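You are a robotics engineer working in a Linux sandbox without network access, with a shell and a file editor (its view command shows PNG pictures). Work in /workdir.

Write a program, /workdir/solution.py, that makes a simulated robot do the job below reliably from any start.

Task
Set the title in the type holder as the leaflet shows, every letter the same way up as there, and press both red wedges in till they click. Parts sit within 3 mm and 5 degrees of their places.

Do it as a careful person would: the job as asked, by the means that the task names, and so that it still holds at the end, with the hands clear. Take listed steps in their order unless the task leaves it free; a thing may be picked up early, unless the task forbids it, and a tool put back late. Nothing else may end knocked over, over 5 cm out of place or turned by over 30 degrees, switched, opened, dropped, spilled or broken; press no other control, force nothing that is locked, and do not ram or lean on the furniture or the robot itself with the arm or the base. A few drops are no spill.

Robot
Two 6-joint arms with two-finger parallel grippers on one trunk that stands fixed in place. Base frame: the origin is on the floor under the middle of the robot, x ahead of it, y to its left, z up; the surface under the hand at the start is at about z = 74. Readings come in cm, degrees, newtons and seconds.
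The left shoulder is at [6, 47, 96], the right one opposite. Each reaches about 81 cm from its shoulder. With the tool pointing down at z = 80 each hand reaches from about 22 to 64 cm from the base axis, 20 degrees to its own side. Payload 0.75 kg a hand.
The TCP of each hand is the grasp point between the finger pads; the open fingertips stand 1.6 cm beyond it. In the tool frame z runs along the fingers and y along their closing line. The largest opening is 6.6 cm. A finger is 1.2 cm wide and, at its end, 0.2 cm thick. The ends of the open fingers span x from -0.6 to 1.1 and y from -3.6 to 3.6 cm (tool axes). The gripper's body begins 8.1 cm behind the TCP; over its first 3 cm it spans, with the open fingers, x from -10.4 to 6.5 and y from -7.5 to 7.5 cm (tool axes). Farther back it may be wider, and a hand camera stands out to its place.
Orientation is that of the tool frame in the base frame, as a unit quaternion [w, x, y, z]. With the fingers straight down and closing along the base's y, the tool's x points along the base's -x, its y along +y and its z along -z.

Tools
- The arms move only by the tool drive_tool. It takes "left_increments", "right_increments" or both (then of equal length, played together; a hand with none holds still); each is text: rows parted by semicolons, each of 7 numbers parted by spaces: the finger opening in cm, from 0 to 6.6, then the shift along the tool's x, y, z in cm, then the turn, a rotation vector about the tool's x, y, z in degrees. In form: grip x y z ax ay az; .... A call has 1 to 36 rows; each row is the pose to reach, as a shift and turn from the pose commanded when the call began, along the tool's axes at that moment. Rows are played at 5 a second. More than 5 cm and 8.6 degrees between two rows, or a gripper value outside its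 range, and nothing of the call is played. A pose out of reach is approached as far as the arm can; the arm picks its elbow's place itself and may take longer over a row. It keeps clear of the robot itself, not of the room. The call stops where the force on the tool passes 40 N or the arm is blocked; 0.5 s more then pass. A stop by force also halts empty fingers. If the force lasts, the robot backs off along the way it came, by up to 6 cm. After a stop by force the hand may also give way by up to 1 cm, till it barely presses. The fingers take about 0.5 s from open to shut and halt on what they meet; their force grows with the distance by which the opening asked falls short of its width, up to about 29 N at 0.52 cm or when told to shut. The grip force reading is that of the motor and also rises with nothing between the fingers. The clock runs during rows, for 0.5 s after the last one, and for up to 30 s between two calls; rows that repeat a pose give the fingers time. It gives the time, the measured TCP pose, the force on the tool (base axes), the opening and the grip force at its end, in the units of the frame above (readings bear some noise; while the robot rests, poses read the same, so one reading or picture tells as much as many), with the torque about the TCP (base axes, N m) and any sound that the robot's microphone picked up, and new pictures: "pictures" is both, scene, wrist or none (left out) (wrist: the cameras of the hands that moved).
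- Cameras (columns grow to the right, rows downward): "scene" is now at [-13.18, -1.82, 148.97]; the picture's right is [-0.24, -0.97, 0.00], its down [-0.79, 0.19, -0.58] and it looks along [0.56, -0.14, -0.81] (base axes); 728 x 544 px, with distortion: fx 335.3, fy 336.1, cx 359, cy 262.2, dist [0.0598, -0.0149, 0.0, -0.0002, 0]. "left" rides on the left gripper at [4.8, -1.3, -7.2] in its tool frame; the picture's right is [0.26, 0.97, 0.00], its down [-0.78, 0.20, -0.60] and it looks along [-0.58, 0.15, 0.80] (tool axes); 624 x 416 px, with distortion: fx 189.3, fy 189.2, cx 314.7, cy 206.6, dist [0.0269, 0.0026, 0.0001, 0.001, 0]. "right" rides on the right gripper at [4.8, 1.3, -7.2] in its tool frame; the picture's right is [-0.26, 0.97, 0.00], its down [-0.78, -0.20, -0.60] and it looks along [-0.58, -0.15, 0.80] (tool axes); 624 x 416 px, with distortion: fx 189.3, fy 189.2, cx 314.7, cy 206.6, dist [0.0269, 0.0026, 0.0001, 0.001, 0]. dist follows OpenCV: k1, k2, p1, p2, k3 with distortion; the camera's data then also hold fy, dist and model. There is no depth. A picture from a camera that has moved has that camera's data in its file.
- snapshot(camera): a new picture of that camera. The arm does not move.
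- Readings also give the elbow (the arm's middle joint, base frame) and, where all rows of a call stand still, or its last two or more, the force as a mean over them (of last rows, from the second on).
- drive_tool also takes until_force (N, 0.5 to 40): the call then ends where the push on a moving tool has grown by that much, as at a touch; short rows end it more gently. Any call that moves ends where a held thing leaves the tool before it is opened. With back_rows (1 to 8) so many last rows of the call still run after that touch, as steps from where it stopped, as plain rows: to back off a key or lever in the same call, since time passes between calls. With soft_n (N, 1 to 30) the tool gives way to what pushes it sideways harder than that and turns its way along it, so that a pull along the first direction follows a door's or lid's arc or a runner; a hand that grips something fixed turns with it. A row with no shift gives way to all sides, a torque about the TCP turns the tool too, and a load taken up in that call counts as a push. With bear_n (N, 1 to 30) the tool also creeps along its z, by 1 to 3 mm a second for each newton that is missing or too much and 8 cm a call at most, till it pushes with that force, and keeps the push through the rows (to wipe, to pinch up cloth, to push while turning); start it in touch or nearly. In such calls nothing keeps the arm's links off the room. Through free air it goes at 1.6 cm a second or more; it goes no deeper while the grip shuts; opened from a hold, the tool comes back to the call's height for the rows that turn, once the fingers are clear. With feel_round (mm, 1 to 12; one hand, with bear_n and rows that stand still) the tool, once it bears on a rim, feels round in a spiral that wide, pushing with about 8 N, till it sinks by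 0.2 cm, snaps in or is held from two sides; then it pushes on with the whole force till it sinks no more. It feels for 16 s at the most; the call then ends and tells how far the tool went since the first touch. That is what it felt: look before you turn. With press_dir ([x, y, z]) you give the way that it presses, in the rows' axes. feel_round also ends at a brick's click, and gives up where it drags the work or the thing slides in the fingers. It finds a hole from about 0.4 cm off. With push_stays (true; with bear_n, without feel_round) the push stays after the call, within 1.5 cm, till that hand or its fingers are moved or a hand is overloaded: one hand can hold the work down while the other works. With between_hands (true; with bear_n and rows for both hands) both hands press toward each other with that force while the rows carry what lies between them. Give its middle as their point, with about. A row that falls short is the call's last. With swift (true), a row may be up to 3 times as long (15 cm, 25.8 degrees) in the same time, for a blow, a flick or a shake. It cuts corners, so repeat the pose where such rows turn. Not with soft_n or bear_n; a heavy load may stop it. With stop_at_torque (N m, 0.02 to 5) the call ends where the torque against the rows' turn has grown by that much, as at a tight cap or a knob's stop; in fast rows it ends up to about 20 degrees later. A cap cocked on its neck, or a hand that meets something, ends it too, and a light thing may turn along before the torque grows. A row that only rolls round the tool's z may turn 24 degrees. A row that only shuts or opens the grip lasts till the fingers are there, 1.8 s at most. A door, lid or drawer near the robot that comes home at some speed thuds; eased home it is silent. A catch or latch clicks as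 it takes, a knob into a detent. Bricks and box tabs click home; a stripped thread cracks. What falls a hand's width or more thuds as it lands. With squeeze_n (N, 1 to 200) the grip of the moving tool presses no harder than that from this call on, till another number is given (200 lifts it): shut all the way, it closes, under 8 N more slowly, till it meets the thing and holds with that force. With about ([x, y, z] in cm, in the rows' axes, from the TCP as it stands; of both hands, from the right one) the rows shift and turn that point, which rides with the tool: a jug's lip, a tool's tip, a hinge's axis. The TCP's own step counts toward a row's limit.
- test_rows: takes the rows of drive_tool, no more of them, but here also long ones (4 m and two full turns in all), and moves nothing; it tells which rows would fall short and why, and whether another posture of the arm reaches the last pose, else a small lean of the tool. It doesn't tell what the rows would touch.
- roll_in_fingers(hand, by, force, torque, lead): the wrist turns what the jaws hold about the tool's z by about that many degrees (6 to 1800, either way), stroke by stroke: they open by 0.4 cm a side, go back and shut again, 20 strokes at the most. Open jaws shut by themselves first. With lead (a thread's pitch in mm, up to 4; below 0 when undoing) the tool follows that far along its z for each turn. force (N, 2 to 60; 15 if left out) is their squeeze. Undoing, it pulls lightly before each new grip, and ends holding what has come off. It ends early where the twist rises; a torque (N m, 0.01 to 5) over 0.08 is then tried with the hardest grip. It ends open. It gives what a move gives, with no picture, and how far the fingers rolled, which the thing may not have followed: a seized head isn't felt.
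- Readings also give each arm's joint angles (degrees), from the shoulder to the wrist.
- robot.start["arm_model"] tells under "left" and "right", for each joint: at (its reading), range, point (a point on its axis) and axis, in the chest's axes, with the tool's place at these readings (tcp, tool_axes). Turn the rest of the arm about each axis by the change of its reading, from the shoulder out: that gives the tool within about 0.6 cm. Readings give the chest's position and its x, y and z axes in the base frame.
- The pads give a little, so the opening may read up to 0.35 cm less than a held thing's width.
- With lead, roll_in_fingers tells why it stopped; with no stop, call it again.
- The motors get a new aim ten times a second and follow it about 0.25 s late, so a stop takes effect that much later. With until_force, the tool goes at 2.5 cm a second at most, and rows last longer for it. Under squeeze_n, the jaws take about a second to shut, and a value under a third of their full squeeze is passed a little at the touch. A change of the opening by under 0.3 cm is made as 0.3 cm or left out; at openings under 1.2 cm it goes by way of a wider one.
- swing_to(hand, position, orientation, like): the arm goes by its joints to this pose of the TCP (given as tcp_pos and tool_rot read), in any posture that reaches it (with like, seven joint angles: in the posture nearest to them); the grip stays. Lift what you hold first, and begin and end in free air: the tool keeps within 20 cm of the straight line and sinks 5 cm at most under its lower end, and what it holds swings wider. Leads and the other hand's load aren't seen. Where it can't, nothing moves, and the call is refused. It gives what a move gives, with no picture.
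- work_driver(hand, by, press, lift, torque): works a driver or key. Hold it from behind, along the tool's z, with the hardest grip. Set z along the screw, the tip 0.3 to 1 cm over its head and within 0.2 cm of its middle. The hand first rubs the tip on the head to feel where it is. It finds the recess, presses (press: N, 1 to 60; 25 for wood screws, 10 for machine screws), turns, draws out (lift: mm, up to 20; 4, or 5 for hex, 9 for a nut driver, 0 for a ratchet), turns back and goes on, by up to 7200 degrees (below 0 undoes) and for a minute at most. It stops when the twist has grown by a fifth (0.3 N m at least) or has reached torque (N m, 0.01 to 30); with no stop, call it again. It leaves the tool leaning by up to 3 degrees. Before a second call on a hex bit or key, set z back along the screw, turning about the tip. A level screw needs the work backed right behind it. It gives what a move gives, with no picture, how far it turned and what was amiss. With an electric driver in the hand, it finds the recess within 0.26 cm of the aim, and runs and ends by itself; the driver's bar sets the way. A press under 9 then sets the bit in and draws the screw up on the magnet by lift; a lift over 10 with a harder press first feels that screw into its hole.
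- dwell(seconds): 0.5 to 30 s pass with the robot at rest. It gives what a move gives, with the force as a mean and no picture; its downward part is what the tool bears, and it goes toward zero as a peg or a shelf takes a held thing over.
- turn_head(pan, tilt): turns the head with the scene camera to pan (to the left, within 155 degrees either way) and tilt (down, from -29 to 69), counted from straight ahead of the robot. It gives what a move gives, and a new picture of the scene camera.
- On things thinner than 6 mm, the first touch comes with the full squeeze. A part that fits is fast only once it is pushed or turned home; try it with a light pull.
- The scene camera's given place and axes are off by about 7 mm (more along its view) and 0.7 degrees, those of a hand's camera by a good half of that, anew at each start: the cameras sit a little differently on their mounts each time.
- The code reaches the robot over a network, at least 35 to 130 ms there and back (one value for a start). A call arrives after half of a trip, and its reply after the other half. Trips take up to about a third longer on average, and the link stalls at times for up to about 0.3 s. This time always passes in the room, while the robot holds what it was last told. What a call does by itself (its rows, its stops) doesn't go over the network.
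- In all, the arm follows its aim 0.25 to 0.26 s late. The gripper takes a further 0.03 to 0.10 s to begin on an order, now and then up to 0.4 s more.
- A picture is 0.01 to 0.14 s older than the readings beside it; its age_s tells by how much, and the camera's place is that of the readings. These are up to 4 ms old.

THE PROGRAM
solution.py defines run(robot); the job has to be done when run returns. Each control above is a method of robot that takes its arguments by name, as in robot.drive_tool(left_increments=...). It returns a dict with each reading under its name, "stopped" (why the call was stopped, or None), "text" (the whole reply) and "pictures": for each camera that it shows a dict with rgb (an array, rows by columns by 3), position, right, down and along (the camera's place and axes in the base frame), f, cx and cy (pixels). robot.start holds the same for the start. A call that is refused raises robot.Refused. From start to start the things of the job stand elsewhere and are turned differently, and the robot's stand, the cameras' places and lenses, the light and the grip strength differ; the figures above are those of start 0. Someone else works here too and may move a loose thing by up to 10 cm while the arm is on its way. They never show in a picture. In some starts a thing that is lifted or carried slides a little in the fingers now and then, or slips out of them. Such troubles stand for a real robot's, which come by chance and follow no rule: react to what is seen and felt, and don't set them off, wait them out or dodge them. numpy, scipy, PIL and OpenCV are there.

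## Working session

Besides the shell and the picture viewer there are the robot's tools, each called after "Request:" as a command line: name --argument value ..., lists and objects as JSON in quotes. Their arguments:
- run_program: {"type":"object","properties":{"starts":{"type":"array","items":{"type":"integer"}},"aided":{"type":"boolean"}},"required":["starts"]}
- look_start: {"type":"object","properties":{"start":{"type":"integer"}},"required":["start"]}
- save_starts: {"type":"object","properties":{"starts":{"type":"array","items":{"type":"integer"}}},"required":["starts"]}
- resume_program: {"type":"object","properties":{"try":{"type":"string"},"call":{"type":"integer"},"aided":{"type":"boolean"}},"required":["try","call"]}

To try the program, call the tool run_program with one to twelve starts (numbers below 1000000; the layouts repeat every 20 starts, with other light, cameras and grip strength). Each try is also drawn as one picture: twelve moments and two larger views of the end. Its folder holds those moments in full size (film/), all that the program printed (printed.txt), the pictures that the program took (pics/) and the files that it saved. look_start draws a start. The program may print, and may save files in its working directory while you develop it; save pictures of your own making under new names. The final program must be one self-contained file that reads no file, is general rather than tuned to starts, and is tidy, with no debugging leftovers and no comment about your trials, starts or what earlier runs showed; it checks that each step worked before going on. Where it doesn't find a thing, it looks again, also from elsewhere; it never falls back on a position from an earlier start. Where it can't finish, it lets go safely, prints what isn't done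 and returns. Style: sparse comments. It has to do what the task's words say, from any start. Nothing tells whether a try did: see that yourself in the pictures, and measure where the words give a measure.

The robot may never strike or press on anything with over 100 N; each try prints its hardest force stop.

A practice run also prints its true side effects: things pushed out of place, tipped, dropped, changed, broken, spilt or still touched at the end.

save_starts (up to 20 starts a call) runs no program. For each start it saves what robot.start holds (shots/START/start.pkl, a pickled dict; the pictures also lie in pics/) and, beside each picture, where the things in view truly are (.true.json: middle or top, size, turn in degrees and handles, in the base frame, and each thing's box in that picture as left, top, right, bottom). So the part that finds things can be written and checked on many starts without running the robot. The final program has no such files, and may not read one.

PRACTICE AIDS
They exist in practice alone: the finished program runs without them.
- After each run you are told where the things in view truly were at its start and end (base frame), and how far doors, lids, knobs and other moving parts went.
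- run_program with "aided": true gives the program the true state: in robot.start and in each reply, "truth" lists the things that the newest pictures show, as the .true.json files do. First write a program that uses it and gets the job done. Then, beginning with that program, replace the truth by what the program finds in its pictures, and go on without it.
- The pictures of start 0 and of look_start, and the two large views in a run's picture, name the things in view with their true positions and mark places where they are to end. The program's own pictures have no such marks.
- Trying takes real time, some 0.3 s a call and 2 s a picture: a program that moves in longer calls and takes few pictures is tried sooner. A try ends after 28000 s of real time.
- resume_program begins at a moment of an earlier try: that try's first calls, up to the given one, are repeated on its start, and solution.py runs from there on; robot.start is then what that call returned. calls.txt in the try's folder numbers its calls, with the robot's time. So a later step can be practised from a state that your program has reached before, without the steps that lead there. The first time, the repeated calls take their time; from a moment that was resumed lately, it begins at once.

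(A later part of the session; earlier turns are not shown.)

```bash
cd /workdir && cat src/a_base.py src/b_vision.py
```

```text
"""Sets the cover title in the type holder and locks both rows with the red wedges.

Units are cm and degrees. Poses are 4 x 4 matrices, twists are (shift, rotation vector).
"""
import os, pickle, time, traceback  # DBG
import collections
import copy
import itertools

import cv2
import numpy as np
from scipy import ndimage
from scipy.spatial.transform import Rotation

inv = np.linalg.inv
norm = np.linalg.norm
UP = np.array([0.0, 0.0, 1.0])
np.set_printoptions(suppress=True, linewidth=200, precision=2); cv2.setNumThreads(1)  # DBG
def say(*a): print(*a, file=open('log.txt', 'a'))  # DBG
SHOTS = []  # DBG


# ---------------------------------------------------------------- geometry

def pose(shift=(0, 0, 0), turn=(0, 0, 0)):
    T = np.eye(4)
    T[:3, :3] = cv2.Rodrigues(np.radians(np.array(turn, float)))[0]
    T[:3, 3] = shift
    return T


def frame(origin, axes):
    T = pose(origin)
    T[:3, :3] = Rotation.from_matrix(np.array(axes, float).T).as_matrix()
    return T


def twist(v):
    return pose(v[:3], v[3:])


def untwist(T):
    return np.r_[T[:3, 3], Rotation.from_matrix(T[:3, :3]).as_rotvec(degrees=True)]


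def adjoint(T):
    A = np.zeros((6, 6))
    A[:3, :3] = A[3:, 3:] = T[:3, :3]
    A[:3, 3:] = np.radians(np.cross(T[:3, 3], T[:3, :3].T).T)
    return A


def apply(T, points):
    return np.asarray(points, float) @ T[:3, :3].T + T[:3, 3]


def flat(x, y, z, yaw):
    return pose((x, y, z), (0, 0, yaw))


def yaw_of(T):
    return np.degrees(np.arctan2(T[1, 0] - T[0, 1], T[0, 0] + T[1, 1]))


def tilt_of(T):
    return np.degrees(np.arccos(np.clip(T[2, 2], -1, 1)))


def lifted(T, height):
    return pose((0, 0, height)) @ T


def spread(*sigmas):
    return np.diag(np.square(np.array(sigmas, float)))


def doubt_in(T, axes, *sigmas):
    """Covariance of pose T, from standard deviations along and about the axes of another frame."""
    A = adjoint(inv(T) @ axes)
    return A @ spread(*sigmas) @ A.T


def ease(rows):
    """Fractions of a move with a soft start and end, none longer than 1 / rows."""
    s = np.linspace(0, 1, int(np.ceil(1.4 * rows + 1e-3)) + 1)[1:]
    return s - 0.06 * np.sin(2 * np.pi * s)


def hand_pose(position, yaw, lean):
    """Fingers down, closing along y at yaw 0; the wrist leans toward +x by lean."""
    return pose(position, (0, 0, yaw)) @ pose(turn=(0, 180 + lean, 0))


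class Chain:
    """Nominal kinematics of one arm, over its six real joints."""
    JOINTS = [0, 1, 3, 4, 5, 6]

    def __init__(self, start, side):
        model = start['arm_model'][side]
        chest = np.array(start['chest position'], float)
        self.zero, self.limits, points, axes = (
            np.array(model[key], float)[self.JOINTS] for key in ('at', 'range', 'point', 'axis'))
        self.points = points + chest
        self.axes = axes / norm(axes, axis=1, keepdims=True)
        self.tool = frame(model['tcp'] + chest, model['tool_axes'])
        self.bones = norm(np.diff(self.points[[1, 2, 4]], axis=0), axis=1)
        self.wrist_in_tool = apply(inv(self.tool), self.points[4])
        self.hand_length = norm(self.wrist_in_tool)
        self.bias = self.zero[:3] - self.arm_angles(self.tool)
        self.forearm = frame((0, 0, 0), [*self.axes[3:5], np.cross(*self.axes[3:5])])[:3, :3]

    def forward(self, q):
        """Tool pose and the Jacobian in base axes."""
        T, axes, points = np.eye(4), [], []
        for axis, point, angle in zip(self.axes, self.points, q - self.zero):
            axes.append(T[:3, :3] @ axis)
            points.append(T[:3, :3] @ point + T[:3, 3])
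            step = pose(turn=axis * angle)
            step[:3, 3] = point - step[:3, :3] @ point
            T = T @ step
        T = T @ self.tool
        return T, np.vstack([np.radians(np.cross(axes, T[:3, 3] - np.array(points))).T, np.transpose(axes)])

    def wrist(self, T):
        return apply(T, self.wrist_in_tool) - self.points[1]

    def arm_angles(self, T):
        x, y, z = out = self.wrist(T)
        (a, b), reach = self.bones, norm(out)
        upper, lower = np.arccos(np.clip((reach ** 2 + np.array([1, -1]) * (a * a - b * b)) / (2 * reach * self.bones), -1, 1))
        return np.degrees([np.arctan2(y, x) * self.axes[0, 2], np.arctan2(np.hypot(x, y), z) - upper, upper + lower])

    def inverse(self, T, near=None):
        """Joint angles for a pose, with the wrist bent down or else as near as can be to the given ones."""
        q = self.arm_angles(T) + self.bias
        turns = q - self.zero[:3]
        arm = pose(turn=self.axes[0] * turns[0]) @ pose(turn=self.axes[1] * turns[1:].sum())
        R = (arm.T @ T @ inv(self.tool) @ pose(turn=self.axes[4] * self.zero[4]))[:3, :3]
        R = self.forearm.T @ R @ self.forearm
        wrist = np.degrees([np.arctan2(R[1, 0], -R[2, 0]), np.arccos(np.clip(R[0, 0], -1, 1)), np.arctan2(R[0, 1], R[0, 2])])
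        q = np.r_[q, wrist + self.zero[3:] * [1, 0, 1]]
        if near is None:
            return (q + 180) % 360 - 180
        flipped = q * [1, 1, 1, 1, -1, 1] + [0, 0, 0, 180, 0, 180]
        return near + min(((option - near + 180) % 360 - 180 for option in (q, flipped)), key=norm)

    def levers(self, q):
        """Torque of a weight at the tool about each joint, on a 30 cm scale."""
        return -np.degrees(self.forward(q)[1][2]) / 30


# ---------------------------------------------------------------- pictures

def blur(a, sigma):
    return cv2.GaussianBlur(a, (0, 0), sigma).reshape(a.shape[0], a.shape[1], -1)


def slope(a, axis):
    return cv2.Sobel(a, -1, 1 - axis, axis).reshape(a.shape) / 8


class View:
    """An undistorted picture; free marks the pixels that show the scene."""

    def __init__(self, picture, gains=1):
        self.K = np.array([[picture['f'], 0, picture['cx']],
                           [0, picture.get('fy', picture['f']), picture['cy']], [0, 0, 1.0]])
        h, w = picture['rgb'].shape[:2]
        dist = np.array(picture.get('dist', np.zeros(5)), float)
        u, v = cv2.initUndistortRectifyMap(self.K, dist, None, self.K, (w, h), cv2.CV_32FC1)
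        self.img = cv2.remap((picture['rgb'] * gains).astype(np.float32), u, v, cv2.INTER_CUBIC,
                             borderMode=cv2.BORDER_REPLICATE).clip(0, 255)
        self.free = ((u > 1) & (v > 1) & (u < w - 2) & (v < h - 2)).astype(np.uint8)
        self.grain = np.median(np.square(blur(self.img, 0.7) - blur(self.img, 2.5)).sum(2))
        self.backdrop, self.behind = np.zeros((h, w, 3), np.float32), np.zeros((h, w), np.float32)
        self.camera = frame(picture['position'], [picture['right'], picture['down'], picture['along']])

    def project(self, points):
        return points[:, :2] / points[:, 2:].clip(0.3) * self.K[[0, 1], [0, 1]] + self.K[:2, 2]

    def outline(self, X, points):
        uv = self.project(apply(X, points))
        return uv[cv2.convexHull(uv.astype(np.float32), returnPoints=False)[:, 0]]

    def without(self, solids, margin=2):
        """This view with some convex solids, given by their corners, blanked out."""
        view = copy.copy(self)
        view.free = self.free.copy()
        for corners in solids:
            polygon = [np.round(self.outline(inv(self.camera), corners)).astype(np.int32)]
            cv2.fillPoly(view.free, polygon, 0)
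            cv2.polylines(view.free, polygon, True, 0, 2 * margin + 1)
        return view

    def rectify(self, plane, half, step):
        """The plane z = 0 of a frame seen from above (rows along x), and where it is visible."""
        x, y = np.meshgrid(*(np.arange(-round(h / step), round(h / step) + 1) * step for h in half), indexing='ij')
        points = apply(inv(self.camera) @ plane, np.c_[x.ravel(), y.ravel(), 0 * x.ravel()])
        uv = self.project(points).reshape(*x.shape, 2).astype(np.float32)
        seen = cv2.remap(self.free, uv, None, cv2.INTER_NEAREST) * (points[:, 2] > 0.5).reshape(x.shape)
        return cv2.remap(self.img, uv, None, cv2.INTER_LINEAR), seen.astype(np.float32)


def in_front(polygon, near=0.6):
    if polygon[:, 2].min() >= near:
        return polygon
    kept = []
    for a, b in zip(polygon, np.roll(polygon, -1, 0)):
        if a[2] >= near:
            kept.append(a)
        if (a[2] - near) * (b[2] - near) < 0:
            kept.append(a + (b - a) * (near - a[2]) / (b[2] - a[2]))
    return np.array(kept)


class Patch:
    """A window of a view at 1/k size, band-passed so that only edges count."""
    FINE = 4

    def __init__(self, view, corners, k):
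        self.view, self.k = view, k
        uv = view.project(apply(inv(view.camera), corners))
        self.low, high = (np.clip(p, 0, view.free.shape[::-1]).astype(int)
                          for p in (uv.min(0) - 6 * k - 2, uv.max(0) + 6 * k + 2))
        self.w, self.h = w, h = (high - self.low) // k
        self.empty = min(w, h) < 6
        if self.empty:
            return
        self.window = np.s_[self.low[1]:self.low[1] + h * k, self.low[0]:self.low[0] + w * k]
        self.raw, self.backdrop, mask = (self.shrink(a[self.window]) for a in (view.img, view.backdrop, view.free))
        self.behind = cv2.resize(view.behind[self.window], (w * self.FINE, h * self.FINE))
        self.mask = (mask > 0.99).astype(np.float32)[..., None]
        self.inner = cv2.erode(self.mask, np.ones((3, 3), np.uint8)) > 0
        self.shares = [blur(self.mask, sigma) + 1e-6 for sigma in (0.7, 2.5)]
        self.edges, self.weight = self.band(self.raw - self.backdrop), np.ones((h, w), np.float32)
        self.cell = (np.arange(h * self.FINE) // self.FINE * w)[:, None] + np.arange(w * self.FINE) // self.FINE
        u, v = (np.float32((low + k * (np.arange(n * self.FINE) + 0.5) / self.FINE - 0.5 - view.K[i, 2]) / view.K[i, i])
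                for i, (low, n) in enumerate(zip(self.low, (w, h))))
        self.fine_rays = u, v[:, None], 1
        self.rays = np.dstack([self.shrink(a) for a in np.broadcast_arrays(*self.fine_rays)])

    def shrink(self, a):
        return cv2.resize(np.float32(a), (self.w, self.h), interpolation=cv2.INTER_AREA)

    def band(self, a):
        a = a * self.mask
        return blur(a, 0.7) / self.shares[0] - blur(a, 2.5) / self.shares[1]

    def power(self, a, sigma):
        return blur(np.square(a).sum(2, keepdims=True) * self.mask, sigma)[..., 0]

    def draw(self, faces, X):
        """A fine picture of a shape: its shades, numbered from 1, and its inverse depth."""
        labels, table, shades = np.zeros(self.cell.shape, np.uint8), np.zeros((4, 256), np.float32), {None: 0}
        eye = inv(X)[:3, 3]
        for n, (corners, normal, shade) in enumerate(faces, 1):
            polygon = in_front(apply(X, corners)) if (eye - corners[0]) @ normal > 0 else []
            if len(polygon) > 2:
                uv = (self.view.project(polygon) - self.low + 0.5) / self.k * self.FINE - 0.5
                cv2.fillPoly(labels, [np.round(uv * 16).astype(np.int32)], n, 8, 4)
                normal = X[:3, :3] @ normal
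                table[:, n] = *normal / (normal @ polygon[0]), shades.setdefault(shade, len(shades))
        nearness = sum(cv2.LUT(labels, row) * ray for row, ray in zip(table, self.fine_rays))
        return cv2.LUT(labels, np.uint8(table[3])), nearness.clip(0, 1)

    def cover(self, shades):
        """How much of each pixel each shade takes."""
        count = int(shades.max()) + 1
        cover = np.bincount((self.cell * count + shades).ravel(), minlength=self.w * self.h * count)
        return blur(np.float32(cover).reshape(self.h, self.w, -1) / self.FINE ** 2, 0.8 / self.k)

    def compare(self, faces, T):
        """Draws the shape in the colours that suit best.

        Returns the normal equations for a better pose, and the sums that tell how well the edges agree.
        """
        X = inv(self.view.camera) @ T
        shades, nearness = self.draw(faces, X)
        hidden = (shades > 0) & (nearness < 0.99 * self.behind)
        cover = self.cover(shades * ~hidden)[..., 1:]
        nearness = cv2.dilate(nearness[2::self.FINE, 2::self.FINE], np.ones((5, 5), np.uint8))
        basis = self.band(cover) if cover.size else cover
        use = self.inner & (nearness > 1e-3) & (np.abs(basis) > 0.02).any(2)
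        if use.sum() < 20:
            return np.zeros((6, 7)), np.zeros(4)
        a, grain = basis[use], self.view.grain / self.k
        covered = self.band(cover.sum(2, keepdims=True) * self.backdrop)
        for _ in range(2):
            weighted = a.T * self.weight[use]
            solver = np.linalg.solve(weighted @ a + 0.01 * np.eye(a.shape[1]), weighted)
            colours = np.float32(solver @ (self.edges + covered)[use])
            drawn = basis @ colours - covered
            rest = self.edges - drawn
            energy = self.power(slope(drawn, 0), 1.5) + self.power(slope(drawn, 1), 1.5) + 2 + grain
            self.weight = 1 / (1 + self.power(rest, 1.5) / energy)
        moving = cv2.dilate(self.shrink(hidden), np.ones((3, 3), np.uint8))[..., None] == 0
        rays, near = self.rays[use], nearness[use][:, None]
        points, J = apply(inv(X), rays / near), 0
        for i in (0, 1):
            change = slope(cover, i) * moving
            change = self.band(change @ colours - change.sum(2, keepdims=True) * self.backdrop)
            flow = (X[i, :3] - rays[:, i, None] * X[2, :3]) * near * self.view.K[i, i] / self.k
            J = J - change[use][:, :, None] * np.c_[flow, np.radians(np.cross(points, flow))][:, None]
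        J = J.reshape(len(a), -1)
        J = (J - a @ (solver @ J)).reshape(-1, 6)
        weighted = J.T * np.repeat((self.weight / energy)[use], 3) * 0.015
        Patch.last = (self, drawn, rest, use, energy)  # DBG
        before, after = (np.log(self.power(e, 1) + FLOOR_GAIN + 2 * grain) for e in (self.edges, rest))
        seen, drawn = (b[use].ravel() / np.repeat(np.sqrt(energy[use]), 3) for b in (self.edges, drawn))
        return weighted @ np.c_[J, rest[use].ravel()], np.array([seen @ drawn, seen @ seen - (grain / energy[use]).sum(), drawn @ drawn, (before - after).sum() - OCCAM * np.abs(a).sum()])


FLOOR_GAIN, OCCAM = 20, float(os.environ.get('OC', 1))


def with_scenery(view, things, middle):
    """The view round a point, with known things, as (faces, pose), drawn in as a backdrop."""
    patch = Patch(view, middle + 5.5 * np.array(list(itertools.product((-1, 1), (-1, 1), (-0.4, 0.5)))), 1)
    view = copy.copy(view)
    view.backdrop, view.behind, view.free = view.img * 0, view.behind * 0, view.free * 0
    if patch.empty:
        return view
    shades, behind = np.zeros(patch.cell.shape, int), np.zeros(patch.cell.shape, np.float32)
    for faces, T in things:
        own, nearness = patch.draw(faces, inv(view.camera) @ T)
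        shades, behind = np.where(nearness > behind, own + shades.max(), shades), np.maximum(nearness, behind)
    cover, weight = patch.cover(shades), patch.mask.ravel()
    a, seen = cover.reshape(len(weight), -1), patch.raw.reshape(-1, 3)
    for _ in range(5):
        weighted = a.T * weight
        colours = np.linalg.solve(weighted @ a + 0.01 * np.eye(a.shape[1]), weighted @ seen + 0.01 * seen.mean(0))
        weight = patch.mask.ravel() / (1 + np.square(seen - a @ colours).sum(1) / 300)
    view.backdrop[patch.window], view.behind[patch.window] = cover @ colours, patch.shrink(behind)
    view.free[patch.window] = patch.mask[..., 0]
    return view


# info: inverse covariance of the pose; match: correlation of the edges; gain: how much of the pictures is explained
Fit = collections.namedtuple('Fit', 'pose info match gain')


def fit(views, faces, T, doubt, levels=(2, 1), rounds=10):
    """Moves a shape from pose T (covariance doubt, in its own axes) till its drawing matches the pictures."""
    corners = np.vstack([f[0] for f in faces])
    start, trust = T, inv(doubt)
    for k in levels:
        patches, last = [Patch(view, apply(T, corners), k) for view in views], np.zeros(6)
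        for _ in range(rounds):
            terms = [(np.zeros((6, 7)), np.zeros(4))] + [patch.compare(faces, T) for patch in patches if not patch.empty]
            equations, (both, seen, drawn, gain) = map(sum, zip(*terms))
            info, pull = equations[:, :6], equations[:, 6] + trust @ untwist(inv(T) @ start)
            step = np.linalg.solve(info + trust + 0.015 * spread(1, 1, 1, 0.14, 0.14, 0.14), pull)
            last = step + 0.6 * last * (last @ pull > 0)
            T = T @ twist(last)
            if step @ pull < 1e-5 * drawn:
                break
    return Fit(T, info, both / np.sqrt(max(seen, drawn) * drawn + 1e-9), gain * k * k)


def correlate(image, seen, template):
    """Normalised correlation over the visible pixels, lowered where few are visible."""
    def slide(a, b):
        return cv2.matchTemplate(np.ascontiguousarray(a, np.float32), np.ascontiguousarray(b, np.float32), cv2.TM_CCORR)
    ones = np.ones(template.shape[:2])
    n = slide(seen, ones) + 1e-3
    both = image_var = template_var = 0
    for a, t in zip(np.moveaxis(image, 2, 0), np.moveaxis(template, 2, 0)):
        a_sum, t_sum = slide(a * seen, ones), slide(seen, t)
        both = both + slide(a * seen, t) - a_sum * t_sum / n
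        image_var = image_var + slide(a * a * seen, ones) - a_sum ** 2 / n
        template_var = template_var + slide(seen, t * t) - t_sum ** 2 / n
    return both / np.sqrt((image_var + 1e-3 * n + 1) * (template_var + 1e-3 * n + 1)) * (n / ones.size) ** 0.25


def tone(img):
    """Log brightness and warmth."""
    r, g, b = np.moveaxis(np.log(img + 8), -1, 0)
    return np.stack([g, 2 * (r - b)], -1)
```

```bash
cd /workdir && cat src/c_shapes.py src/d_arm.py
```

```text
# ---------------------------------------------------------------- shapes

def face(corners, outward, shade):
    corners = np.array(corners, float)
    normal = np.cross(corners, np.roll(corners, -1, 0)).sum(0)
    return corners, normal / norm(normal) * np.sign(normal @ outward), shade


def rect(x0, x1, y0, y1, z):
    return np.array([[x0, y0, z], [x1, y0, z], [x1, y1, z], [x0, y1, z]], float)


def slab(x, y, z):
    return rect(-x, x, -y, y, z)


def walls(low, high, shade, outward=1, shaded=True):
    """The faces between two outlines."""
    turning = np.sign(np.cross(low, np.roll(low, -1, 0)).sum(0)[2])
    return [face([low[i - 1], low[i], high[i], high[i - 1]], outward * turning * np.cross(low[i] - low[i - 1], UP),
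                 (shade, i * shaded)) for i in range(len(low))]


# The holder's frame lies on the table under its middle; x points to the handle, y to the wedges.
FLOOR, RIM, ROW_X, ROW_HALF, END = 0.92, 2.0, 2.19, 1.31, 6.385


def holder_faces():
    lip, wide, long = 0.12, 4.49, 7.5
    faces = walls(slab(4.76, 9, 0), slab(4.76, 9, FLOOR), 'out') + [face(slab(4.76, 9, FLOOR), UP, 'plate')]
    ring = np.radians(np.arange(0, 360, 36))
    faces += [face(np.c_[x + 0.39 * np.cos(ring), y + 0.39 * np.sin(ring), 0 * ring + FLOOR + 0.18], UP, 'screw')
              for x in (-3.6, 3.6) for y in (-8.29, 8.29)]
    for x in (-ROW_X, ROW_X):
        bottom = slab(ROW_HALF, END, FLOOR) + [x, 0, 0]
        faces += [face(bottom, UP, 'floor')] + walls(bottom, bottom + [0, 0, RIM - lip - FLOOR], 'in', -1)
    faces += walls(slab(wide, long, FLOOR), slab(wide, long, RIM), 'out')
    for s in (-1, 1):
        faces.append(face([(-wide, s * END, RIM - lip), (wide, s * END, RIM - lip),
                           (wide, s * (END + lip), RIM), (-wide, s * (END + lip), RIM)], UP, ('end lip', s)))
    for s in (-1, 1):
        for x in (s * ROW_HALF - ROW_X, s * ROW_HALF + ROW_X):
            faces.append(face([(x, -END, RIM - lip), (x, END, RIM - lip),
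                               (x + s * lip, END, RIM), (x + s * lip, -END, RIM)], UP, ('side lip', s)))
    faces.append(face(slab(ROW_X - ROW_HALF - lip, END, RIM), UP, 'top'))
    for s in (-1, 1):
        faces.append(face(rect(s * (ROW_X + ROW_HALF + lip), s * wide, -END, END, RIM), UP, 'top'))
        faces.append(face(rect(-wide, wide, s * (END + lip), s * long, RIM), UP, 'top'))
    return faces


HOLDER = holder_faces()


def holder_height(x, y):
    in_row = (np.abs(np.abs(x) - ROW_X) < ROW_HALF) & (np.abs(y) < END)
    walled = (np.abs(x) < 4.49) & (np.abs(y) < 7.5) & ~in_row | (x > 4) & (x < 11.5) & (np.abs(y) < 1)
    return np.where(walled, RIM, FLOOR * ((np.abs(x) < 4.76) & (np.abs(y) < 9)))


# Convex pieces of a finger in tool axes, with y counted outward from the pad.
TIP = np.array([0.32, 0, 1.6])
FINGER = [np.array([(-0.17, 0.01, 1.6), (0.81, 0.01, 1.6), (-0.17, 0.19, 1.6), (0.81, 0.19, 1.6),
                    (-2.69, 0.72, -5.4), (-2.59, 0.72, -5.8), (-2.29, 0.72, -6.0), (-2.69, 1.5, -5.4),
                    (2.02, 1.86, -4.3), (2.02, 2.75, -4.3)]),
          np.array([(1.67 + 1.07 * np.cos(a), y, 1.07 * np.sin(a) - 5.01)
                    for a in np.radians([80, 55, 30, 5, -20, -45, -70, 180]) for y in (1.86, 2.65)])]
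FINGER_ROOT = np.array([(x, y, z) for x, inner in ((-1.8, 0.7), (2.2, 1.3)) for y in (inner, 3.2) for z in (-5.6, -8)])

# Outermost points of the gripper's body and of the housing on its back.
HAND = np.array([(x, y, z) for x in (-3, 3) for y in (-7.5, 0, 7.5) for z in (-8.1, -12)]
                + [(x, y, z) for x, z in ((-10.4, -9.6), (-9, -13), (-6.5, -8.6), (6.5, -8.1)) for y in (-2.2, 2.2)])


def both_fingers(pieces, gap):
    return [(piece + [0, gap / 2, 0]) * [1, s, 1] for piece in pieces for s in (-1, 1)]


# A part's frame lies under its middle and has the holder's axes when the part is set the right way up.
WIDTH = {'P': 1.7, 'O': 2.2, 'C': 2.0, 'K': 1.9, 'E': 1.6, 'T': 1.8, 'M': 2.4, 'spacer': 1.3, 'wedge': 1.4}
LETTERS = 'POCKETM'
HEIGHT = {**dict.fromkeys(LETTERS, 2.3), 'spacer': 1.9, 'wedge': 3.3}
SYMMETRIC = ('O', 'spacer', 'wedge')
DEPTH, SHOULDER, HEAD, GALLEY = 2.5, 2.02, (2.17, 1.17), (10.5, 6.0, 0.8)


def arc(x, y, rx, ry, first, last):
    t = np.radians(np.linspace(first, last, abs(last - first) // 22 + 2))
    return np.c_[x + rx * np.sin(t), y + ry * np.cos(t)]


def ribbon(line, cap):
    line = np.array(line, float)
    along = np.diff(line, axis=0)
    along /= norm(along, axis=1, keepdims=True)
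    line[0] -= cap * along[0]
    line[-1] += cap * along[-1]
    side = (np.vstack([along[:1], along]) + np.vstack([along, along[-1:]]))[:, ::-1] * [1, -1]
    side *= 0.33 / (side ** 2).sum(1, keepdims=True)
    return np.vstack([line + side, (line - side)[::-1]])


def glyph(kind):
    """Outlines of the strokes; x is up and y the reading direction, so they look mirrored from above."""
    a, b, r = WIDTH[kind] / 2 - 0.27, 0.77, 0.445
    stem, top = [(-b, -a), (b, -a)], [(b, -a), (b, a)]
    strokes = {'P': [stem, [(b, -a), *arc(b - r, a - r, r, r, 90, -90), (b - 2 * r, -a)]],
               'O': [arc(0, 0, b, a, 0, 360)],
               'C': [arc(0, 0, b, a, 45, 315)],
               'K': [stem, [(-0.15, -a), (b, a)], [(0.03, 0.3 - a), (-b, a)]],
               'E': [stem, top, [(-b, -a), (-b, a)], [(0, -a), (0, a - 0.09)]],
               'T': [top, [(b, 0), (-b, 0)]],
               'M': [stem, [(-b, a), (b, a)], [(b, -a), (-0.4, 0)], [(b, a), (-0.4, 0)]]}[kind]
    return [ribbon(line, 0 if kind == 'O' else 0.13) for line in strokes]


def part_faces(kind):
    x, y, top = DEPTH / 2, WIDTH[kind] / 2, HEIGHT[kind]
    base = [face(slab(x, 0.34 if kind == 'wedge' else y, 0), -UP, 'base')]
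    if kind == 'spacer':
        return base + walls(slab(x, y, 0), slab(x, y, top), 'side') + [face(slab(x, y, top), UP, 'top')]
    if kind == 'wedge':
        hx, hy = HEAD[0] / 2, HEAD[1] / 2
        crown = slab(hx - 0.125, hy - 0.125, top)
        return (base + walls(slab(x, 0.34, 0), slab(x, y, 0.53), 'taper') + walls(slab(x, y, 0.53), slab(x, y, 1.3), 'side')
                + [face(slab(x, y, 1.3), UP, 'step')] + walls(slab(hx, hy, 1.3), slab(hx, hy, top - 0.125), 'head')
                + walls(slab(hx, hy, top - 0.125), crown, 'bevel') + [face(crown, UP, 'top')])
    strokes = [[np.c_[line, np.full(len(line), z)] for z in (SHOULDER, top)] for line in glyph(kind)]
    faces = [face(slab(x, y, SHOULDER), UP, 'rim'), face(slab(x - 0.05, y - 0.05, SHOULDER), UP, 'top')]
    faces += [wall for low, high in strokes for wall in walls(low, high, 'flank', shaded=False)]
    return faces + base + walls(slab(x, y, 0), slab(x, y, SHOULDER), 'side') + [face(high, UP, 'glyph') for _, high in strokes]


FACES = {kind: part_faces(kind) for kind in WIDTH}
BOX = {kind: np.vstack([slab(DEPTH / 2, WIDTH[kind] / 2, z) for z in (0, HEIGHT[kind])]) for kind in WIDTH}
BLOCK = {kind: walls(box[:4], box[4:], 'side') + [face(box[4:], UP, 'top'), face(box[:4], -UP, 'base')]
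         for kind, box in BOX.items()}

# The ways a part can rest: upright, on one of its four sides, on its head.
STANCES = [pose(turn=turn) for turn in ((0, 0, 0), (90, 0, 0), (-90, 0, 0), (0, 90, 0), (0, -90, 0), (180, 0, 0))]


class Part:
    """score and gain are those of its fit; sure: it was seen from above to be upright and of its kind."""

    def __init__(self, kind, T, score=0.0, gain=0.0, sure=False):
        self.kind, self.pose, self.score, self.gain, self.sure = kind, T, score, gain, sure
        self.corners = apply(T, BOX[kind])
        self.middle = self.corners.mean(0)
        self.stance = max(STANCES, key=lambda stance: stance[2, :3] @ T[2, :3])
        self.upright = tilt_of(T) < 8

    def __repr__(self): return '%s(%.1f %.1f %.2f %.0f%s q%.2f/%.0f%s)' % (self.kind, *self.middle[:2], self.corners[:, 2].min(), yaw_of(self.pose @ inv(self.stance)), '' if self.upright else ' up%s' % self.pose[2, :3], self.score, self.gain, '!' * self.sure)  # DBG

    def apart(self, point):
        return norm(self.middle[:2] - point[:2])

    def on_holder(self):
        return abs(self.middle[0]) < 5.2 and abs(self.middle[1]) < 9.5


def resting(kind, stance, x, y, z, yaw):
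    """Pose of a part that rests at height z with its middle over x, y."""
    corners = apply(stance, BOX[kind])
    return flat(x, y, z, yaw) @ pose(-np.r_[corners.mean(0)[:2], corners[:, 2].min()]) @ stance


# ---------------------------------------------------------------- arms

class Trouble(Exception):
    """A step did not work."""


class Dropped(Trouble):
    """The part has left the fingers."""


class Calibration:
    """Kalman filter over the holder's pose and, for each arm, joint offsets, sag and camera mount."""
    PART = {'left': slice(6, 24), 'right': slice(24, 42)}

    def __init__(self):
        arm = [1.0, 1.2, 1.5, 2, 2.5, 3] + [0.01, 0.4, 0.4, 0.4, 0.4, 0.01] + [0.04, 0.04, 0.08, 0.2, 0.2, 0.1]
        self.x = np.zeros(42)
        self.P = spread(1.5, 1.5, 0.5, 0.05, 0.05, 3, *arm, *arm)
        self.origin = np.eye(4)

    def holder(self):
        return self.origin @ twist(self.x[:6])

    def linearise(self, view):
        """The holder as this view should see it, and how that depends on the state."""
        arm = view.arm
        tool, J = arm.chain.forward(view.q + arm.offsets(view.q))
        X = inv(tool @ arm.mount()) @ self.holder()
        to_tool = np.kron(np.eye(2), tool[:3, :3].T)
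        joints = -adjoint(inv(arm.mount() @ X)) @ to_tool @ J
        A = np.eye(6, 42)
        A[:, self.PART[arm.side]] = np.hstack([joints, joints * arm.chain.levers(view.q), -adjoint(inv(X))])
        return X, A, 0.06 ** 2 * joints @ joints.T

    def doubt(self, view):
        _, A, noise = self.linearise(view)
        return A @ self.P @ A.T + 4 * noise + spread(0.08, 0.08, 0.08, 0.2, 0.2, 0.2)

    def learn(self, view, T, info):
        seen, before = inv(view.camera) @ T, self.x.copy()
        blur_of_fit = inv(info + 1e-3 * np.eye(6)) + spread(0.02, 0.02, 0.04, 0.15, 0.15, 0.05)
        self.P[6:, 6:] += np.kron(np.eye(2), spread(*[0.03] * 6, *[0] * 12))
        for _ in range(3):
            X, A, noise = self.linearise(view)
            gain = self.P @ A.T @ inv(A @ self.P @ A.T + noise + blur_of_fit)
            self.x = before + gain @ (untwist(inv(X) @ seen) + A @ (self.x - before))
        self.P -= gain @ A @ self.P
        view.camera, view.tool = view.arm.camera_at(view.q), view.arm.tool_at(view.q)
        return view.camera @ seen


class Arm:
    """Moves the true tool in the holder's frame: the commands make up for joint offsets, droop and friction."""
    STIFFNESS = np.array([2, 4.3, 4, 0.96, 1.1, 0.25])  # N m a degree

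    def __init__(self, robot, side, calibration):
        self.robot, self.side, self.calibration = robot, side, calibration
        self.sign = 1 if side == 'left' else -1
        self.chain = Chain(robot.start, side)
        self.absorb(robot.start)
        self.command = self.reading
        self.grip, self.load, self.clicks, self.gains = min(self.gap, 6.6), None, 0, np.ones(3)
        self.nominal_mount = self.base_mount = inv(self.reading) @ View(robot.start['pictures'][side]).camera
        # Per joint: reading - command = lag . (1, lever, -direction of travel)
        self.lag = np.array([[0, 0, 0.25], [-0.6, 1.05, 0.78], [0.2, 0.3, 0.48],
                             [0, 0.8, 0.16], [0, 0.2, 0.1], [0, 0, 0.3]])
        self.lag_doubt = np.array([spread(0.2, 0.1, 0.15)] * 6)

    def absorb(self, reply):
        self.reply = reply
        w, x, y, z = reply[self.side + '_tool_rot']
        self.reading = pose(reply[self.side + '_tcp_pos'], Rotation.from_quat([x, y, z, w]).as_rotvec(degrees=True))
        self.q = self.chain.inverse(self.reading, np.array(reply[self.side + '_joint angles'])[Chain.JOINTS])
        self.gap = reply[self.side + '_finger_gap']
        self.force = np.array(reply[self.side + '_ft_force'], float)

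    def offsets(self, q):
        x = self.calibration.x[Calibration.PART[self.side]]
        return x[:6] + x[6:12] * self.chain.levers(q)

    def mount(self):
        return self.base_mount @ twist(self.calibration.x[Calibration.PART[self.side]][12:])

    def tool_at(self, q):
        return inv(self.calibration.holder()) @ self.chain.forward(q + self.offsets(q))[0]

    def camera_at(self, q):
        return self.tool_at(q) @ self.mount()

    def tool(self):
        return self.tool_at(self.q)

    def joints_for(self, T, near=None):
        q = self.chain.inverse(self.calibration.holder() @ T, near)
        return q - self.offsets(q)

    def strain(self, T):
        """How awkward a pose is for this arm; infinite out of reach."""
        if not 24 < norm(self.chain.wrist(self.calibration.holder() @ T)) < 60.3:
            return np.inf
        q = self.joints_for(T)
        room = np.minimum(q - self.chain.limits[:, 0], self.chain.limits[:, 1] - q)
        if q[2] < 28 or room.min() < 1 or room[5] < 12 or q[4] < 12 or abs(q[3]) > 100:
            return np.inf
        return max(0, 7 - room[1]) / 3 + max(0, 30 - q[4]) / 10 + max(0, 35 - room[5]) / 30

    def leeway(self, q):
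        """Degrees that the joints are short of their limits, or the elbow of being stretched."""
        return min(*(q - self.chain.limits[:, 0]), *(self.chain.limits[:, 1] - q), q[2] - 22)

    def lag_terms(self, q, direction):
        return np.c_[np.ones(6), self.chain.levers(q), -direction]

    def drive(self, poses, grips, picture=False, **options):
        rows = [' '.join('%.4f' % v for v in (grip, *untwist(inv(self.command) @ T))) for T, grip in zip(poses, grips)]
        if picture:
            options['pictures'] = 'wrist'
        self.absorb(self.robot.drive_tool(**{self.side + '_increments': ';'.join(rows)}, **options))
        self.grip = grips[-1]
        whole = not self.reply['stopped'] and 'out of reach' not in self.reply['text']
        self.command = poses[-1] if whole else self.reading
        heard = [line for line in self.reply['text'].splitlines() if line.startswith('heard')]
        self.clicks += any('snap' in line or 'click' in line for line in heard)
        if not whole or heard: say('   !!', self.reply['time_s'], heard, self.reply['stopped'], [l for l in self.reply['text'].split('\n') if 'reach' in l])  # DBG
        if self.load is not None and self.gap < self.load - 0.8:
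            raise Dropped('a part slipped out of the fingers')
        return whole

    def line(self, *goals, speed=3.0):
        """Joint path along straight lines through the goals; speed in cm a row."""
        here, path = self.tool(), [self.q]
        for goal in goals:
            shift, turn = goal[:3, 3] - here[:3, 3], untwist(inv(here) @ goal)[3:]
            for s in ease(max(norm(shift) / speed, norm(turn) / 6.5)):
                path.append(self.joints_for(pose(s * shift) @ here @ pose(turn=s * turn), path[-1]))
            here = goal
        return path[1:]

    def sweep(self, q, goal, speed=3.0):
        """Joint path that turns the joints evenly and changes the tool's height evenly."""
        start, end, path = self.tool_at(q), self.joints_for(goal), []
        for s in ease(max(norm((goal - start)[:3, 3]) / speed, np.abs(end - q).max() / 7)):
            between = q + s * (end - q)
            T = self.tool_at(between)
            T[2, 3] = start[2, 3] + s * (goal[2, 3] - start[2, 3])
            path.append(self.joints_for(T, between))
        return path

    def follow(self, path, grip=None, hold=1, touching=False, picture=False, **options):
        """Plays a joint path. False if it was cut short."""
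        grip, before, goal = self.grip if grip is None else grip, self.q, path[-1]
        directions = np.clip(np.diff([self.q] + path, axis=0) / 0.03, -1, 1)
        directions = [directions[0], *directions, *[directions[-1]] * hold]
        commands = self.evened([self.aim(q, d) for q, d in zip([self.q] + path + [goal] * hold, directions)])
        whole = True
        while commands and whole:
            count = 36 if len(commands) <= 36 else 30
            batch, commands = commands[:count], commands[count:]
            whole = self.drive(batch, [grip] * len(batch), picture and not commands, **options)
        if whole and not touching:
            self.learn_lag(goal, directions[-1], norm(goal - before))
        G = self.tool_at(goal); say('   mv', self.side[0], 't%.0f' % self.reply['time_s'], G[:3, 3], 'err', (self.tool() - G)[:3, 3], '%.1f' % norm(untwist(inv(self.tool()) @ G)[3:]), 'F', self.reply[self.side + '_ft_force'], 'g', self.gap)  # DBG
        return whole

    def move(self, *goals, speed=3.0, **options):
        return self.follow(self.line(*goals, speed=speed), **options)

    def aim(self, q, direction):
        """The command that brings the joints to q when they arrive in this direction."""
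        command = q - (self.lag_terms(q, direction) * self.lag).sum(1)
        command[2] = max(command[2], 19)
        return self.chain.forward(command)[0]

    def evened(self, commands):
        """Splits rows that are longer than a row may be."""
        rows = [self.command]
        for T in commands:
            last, step = rows[-1], untwist(inv(rows[-1]) @ T)
            n = int(max(norm(step[:3]) / 4.8, norm(step[3:]) / 8.3)) + 1
            rows += [last @ twist(step * i / n) for i in range(1, n + 1)]
        return rows[1:]

    def learn_lag(self, goal, direction, travel):
        for j, terms in enumerate(self.lag_terms(goal, direction)):
            P = self.lag_doubt[j]
            P += spread(0.02 + 0.002 * min(travel, 60), 0, 0.01)
            if abs(direction[j]) == 1:
                gain = P @ terms / (terms @ P @ terms + 0.05 ** 2)
                self.lag[j] += gain * np.clip(self.q[j] - goal[j], -0.6, 0.6)
                P -= np.outer(gain, terms @ P)

    def nudged(self, command, shift):
        """The command with the wrist, which has little friction, turned for the level part of a shift.

        Also returns the height that is still to be made up by the arm.
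        """
        length = self.chain.hand_length
        rest, x, y = np.linalg.solve(np.c_[UP, self.tool()[:3, :2]], shift)
        turn = np.degrees(np.clip([-y, x, 0], -0.9, 0.9) / (length + 2))
        return command @ pose((0, 0, -length), turn) @ pose((0, 0, length)), rest

    def glide(self, *commands, rows=2, **options):
        poses = [self.command]
        for command in commands:
            last, step = poses[-1], untwist(inv(poses[-1]) @ command)
            poses += [last @ twist(step * (i + 1) / rows) for i in range(rows)]
        return self.drive(poses[1:] + poses[-1:], [self.grip] * len(poses), **options)

    def creep(self, shift, **options):
        """Carries a descent on by a small shift; returns how far it fell short in height."""
        here = self.tool()
        command, rest = self.nudged(self.command, shift)
        self.glide(lifted(command, min(rest, 0)), rows=int(norm(shift) / 0.35) + 1, **options)
        say('   creep', shift, 'err', (self.tool() - here)[:3, 3] - shift, 'F', self.force)  # DBG
        return (self.tool() - here)[2, 3] - shift[2]

    def wiggle(self, middle, sway):
        self.glide(*(self.nudged(self.command, middle + s * sway)[0] for s in (1, -1, 0)), rows=3)

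    def bear_down(self, newtons, shift):
        """Adds to a straight downward push, while the wrist makes a small level shift."""
        torques = np.degrees(self.chain.forward(self.q)[1][2]) / 100 * -newtons
        before, after = (self.chain.forward(self.q + step)[0] for step in (0, torques / self.STIFFNESS))
        return self.glide(self.nudged(after @ inv(before) @ self.command, shift)[0])

    def relax(self, grip, **options):
        """Takes the push out of the joints, then sets the fingers."""
        rows, self.load = self.evened([self.aim(self.q, np.zeros(6))] * 2), None
        return self.drive(rows + rows[-1:] * 2, [self.grip] * len(rows) + [grip] * 2, **options)

    def swing(self, T):
        q = self.joints_for(T)
        self.command = self.chain.forward(q)[0]
        x, y, z, w = Rotation.from_matrix(self.command[:3, :3]).as_quat().tolist()
        self.absorb(self.robot.swing_to(hand=self.side, position=self.command[:3, 3].tolist(),
                                        orientation=[w, x, y, z], like=np.insert(q, 2, 0).tolist()))

    def fingers(self, grip, rows=2, **options):
        return self.drive([self.command] * rows, [grip] * rows, **options)

    def look(self):
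        if self.side not in (self.reply.get('pictures') or {}):
            self.absorb(self.robot.snapshot(camera=self.side))
        view = View(self.reply['pictures'][self.side], self.gains)
        view.arm, view.q, view.gap, view.whole = self, self.q, self.gap, view.free
        view.camera, view.tool = self.camera_at(self.q), self.tool()
        pieces = both_fingers([FINGER[0], np.vstack([FINGER[0][4:], FINGER[1], FINGER_ROOT])], self.gap)
        view.tag = getattr(self, 'tag', ''); SHOTS.append(dict(side=self.side, reply=self.reply, q=self.q, camera=view.camera, tool=view.tool, gains=self.gains, mount=self.mount(), holder=self.calibration.holder(), tag=getattr(self, 'tag', '')))  # DBG
        return view.without([apply(view.tool, piece) for piece in pieces])


def finger_outline(view):
    """Sub-pixel points where the dark fingers stand against a light background."""
    grey = view.img.mean(2)
    light = np.percentile(grey[280:400, 290:335], 80)
    dark = np.median(grey[view.free < view.whole])
    blobs = ndimage.label(grey < (light + dark) / 2)[0]
    mask = np.isin(blobs, blobs[-20][blobs[-20] > 0]).astype(np.uint8)
    contours = cv2.findContours(mask, cv2.RETR_EXTERNAL, cv2.CHAIN_APPROX_NONE)[0]
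    if not contours:
        return np.zeros((0, 2))
    points = np.vstack(contours)[:, 0]
    normals = np.stack([cv2.Sobel(blur(grey, 1), -1, *d)[points[:, 1], points[:, 0]] for d in ((1, 0), (0, 1))], 1)
    normals /= norm(normals, axis=1, keepdims=True) + 1e-9
    across = points[:, None] + np.arange(-3, 3.1, 0.25)[:, None] * normals[:, None]
    profile = ndimage.map_coordinates(grey, across.T[::-1], order=1, mode='nearest').T
    inside, outside = profile[:, :2].mean(1), profile[:, -2:].mean(1)
    shift = 3.125 - 0.25 * (profile - inside[:, None]).sum(1) / (outside - inside + 1e-6)
    u, v = (points - view.K[:2, 2]).T
    near_tips = (np.abs(u) < 90) & (v < 30)
    good = (outside > 0.85 * light) & (np.abs(shift) < 1.5) & (np.abs(u) < 250) & (v < 180)
    return (points + shift[:, None] * normals)[good & (near_tips | (np.arange(len(u)) % 6 == 0))]


def calibrate_mount(arm):
    """Finds where the camera sits on the hand from the outline of the fingers at three openings."""
    shots = []
    for grip in (6.6, 4.2, 2.5):
        arm.fingers(grip, picture=True)
        view = arm.look()
        shots.append((view, finger_outline(view)))
    if min(len(points) for _, points in shots) < 60:
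        return False

    def misfit(x):
        rows = []
        for view, points in shots:
            distances = []
            for piece in both_fingers(FINGER, view.gap):
                hull = view.outline(inv(arm.nominal_mount @ twist(x)), piece)
                normals = (np.roll(hull, -1, 0) - hull)[:, ::-1] * [1, -1]
                normals /= norm(normals, axis=1, keepdims=True) + 1e-9
                distances.append((points @ normals.T - (hull * normals).sum(1)).max(1))
            rows.append(np.min(distances, 0))
        return np.concatenate(rows)

    x, trust = np.zeros(6), inv(spread(*[0.15] * 6))
    for scale in np.repeat([10, 3, 1, 0.5], 6):
        rest = misfit(x)
        J = np.stack([(misfit(x + d) - rest) / 0.005 for d in 0.005 * np.eye(6)], 1)
        weighted = J.T / (1 + (rest / scale) ** 2)
        x -= np.linalg.solve(weighted @ J + trust, weighted @ rest + trust @ x)
    agreeing = np.mean(np.abs(misfit(x)) < 0.6)
    say('mount', arm.side, x, '%.2f' % agreeing, len(rest))  # DBG
    if agreeing > 0.55:
        arm.base_mount = arm.nominal_mount @ twist(x)
    return agreeing > 0.55
```

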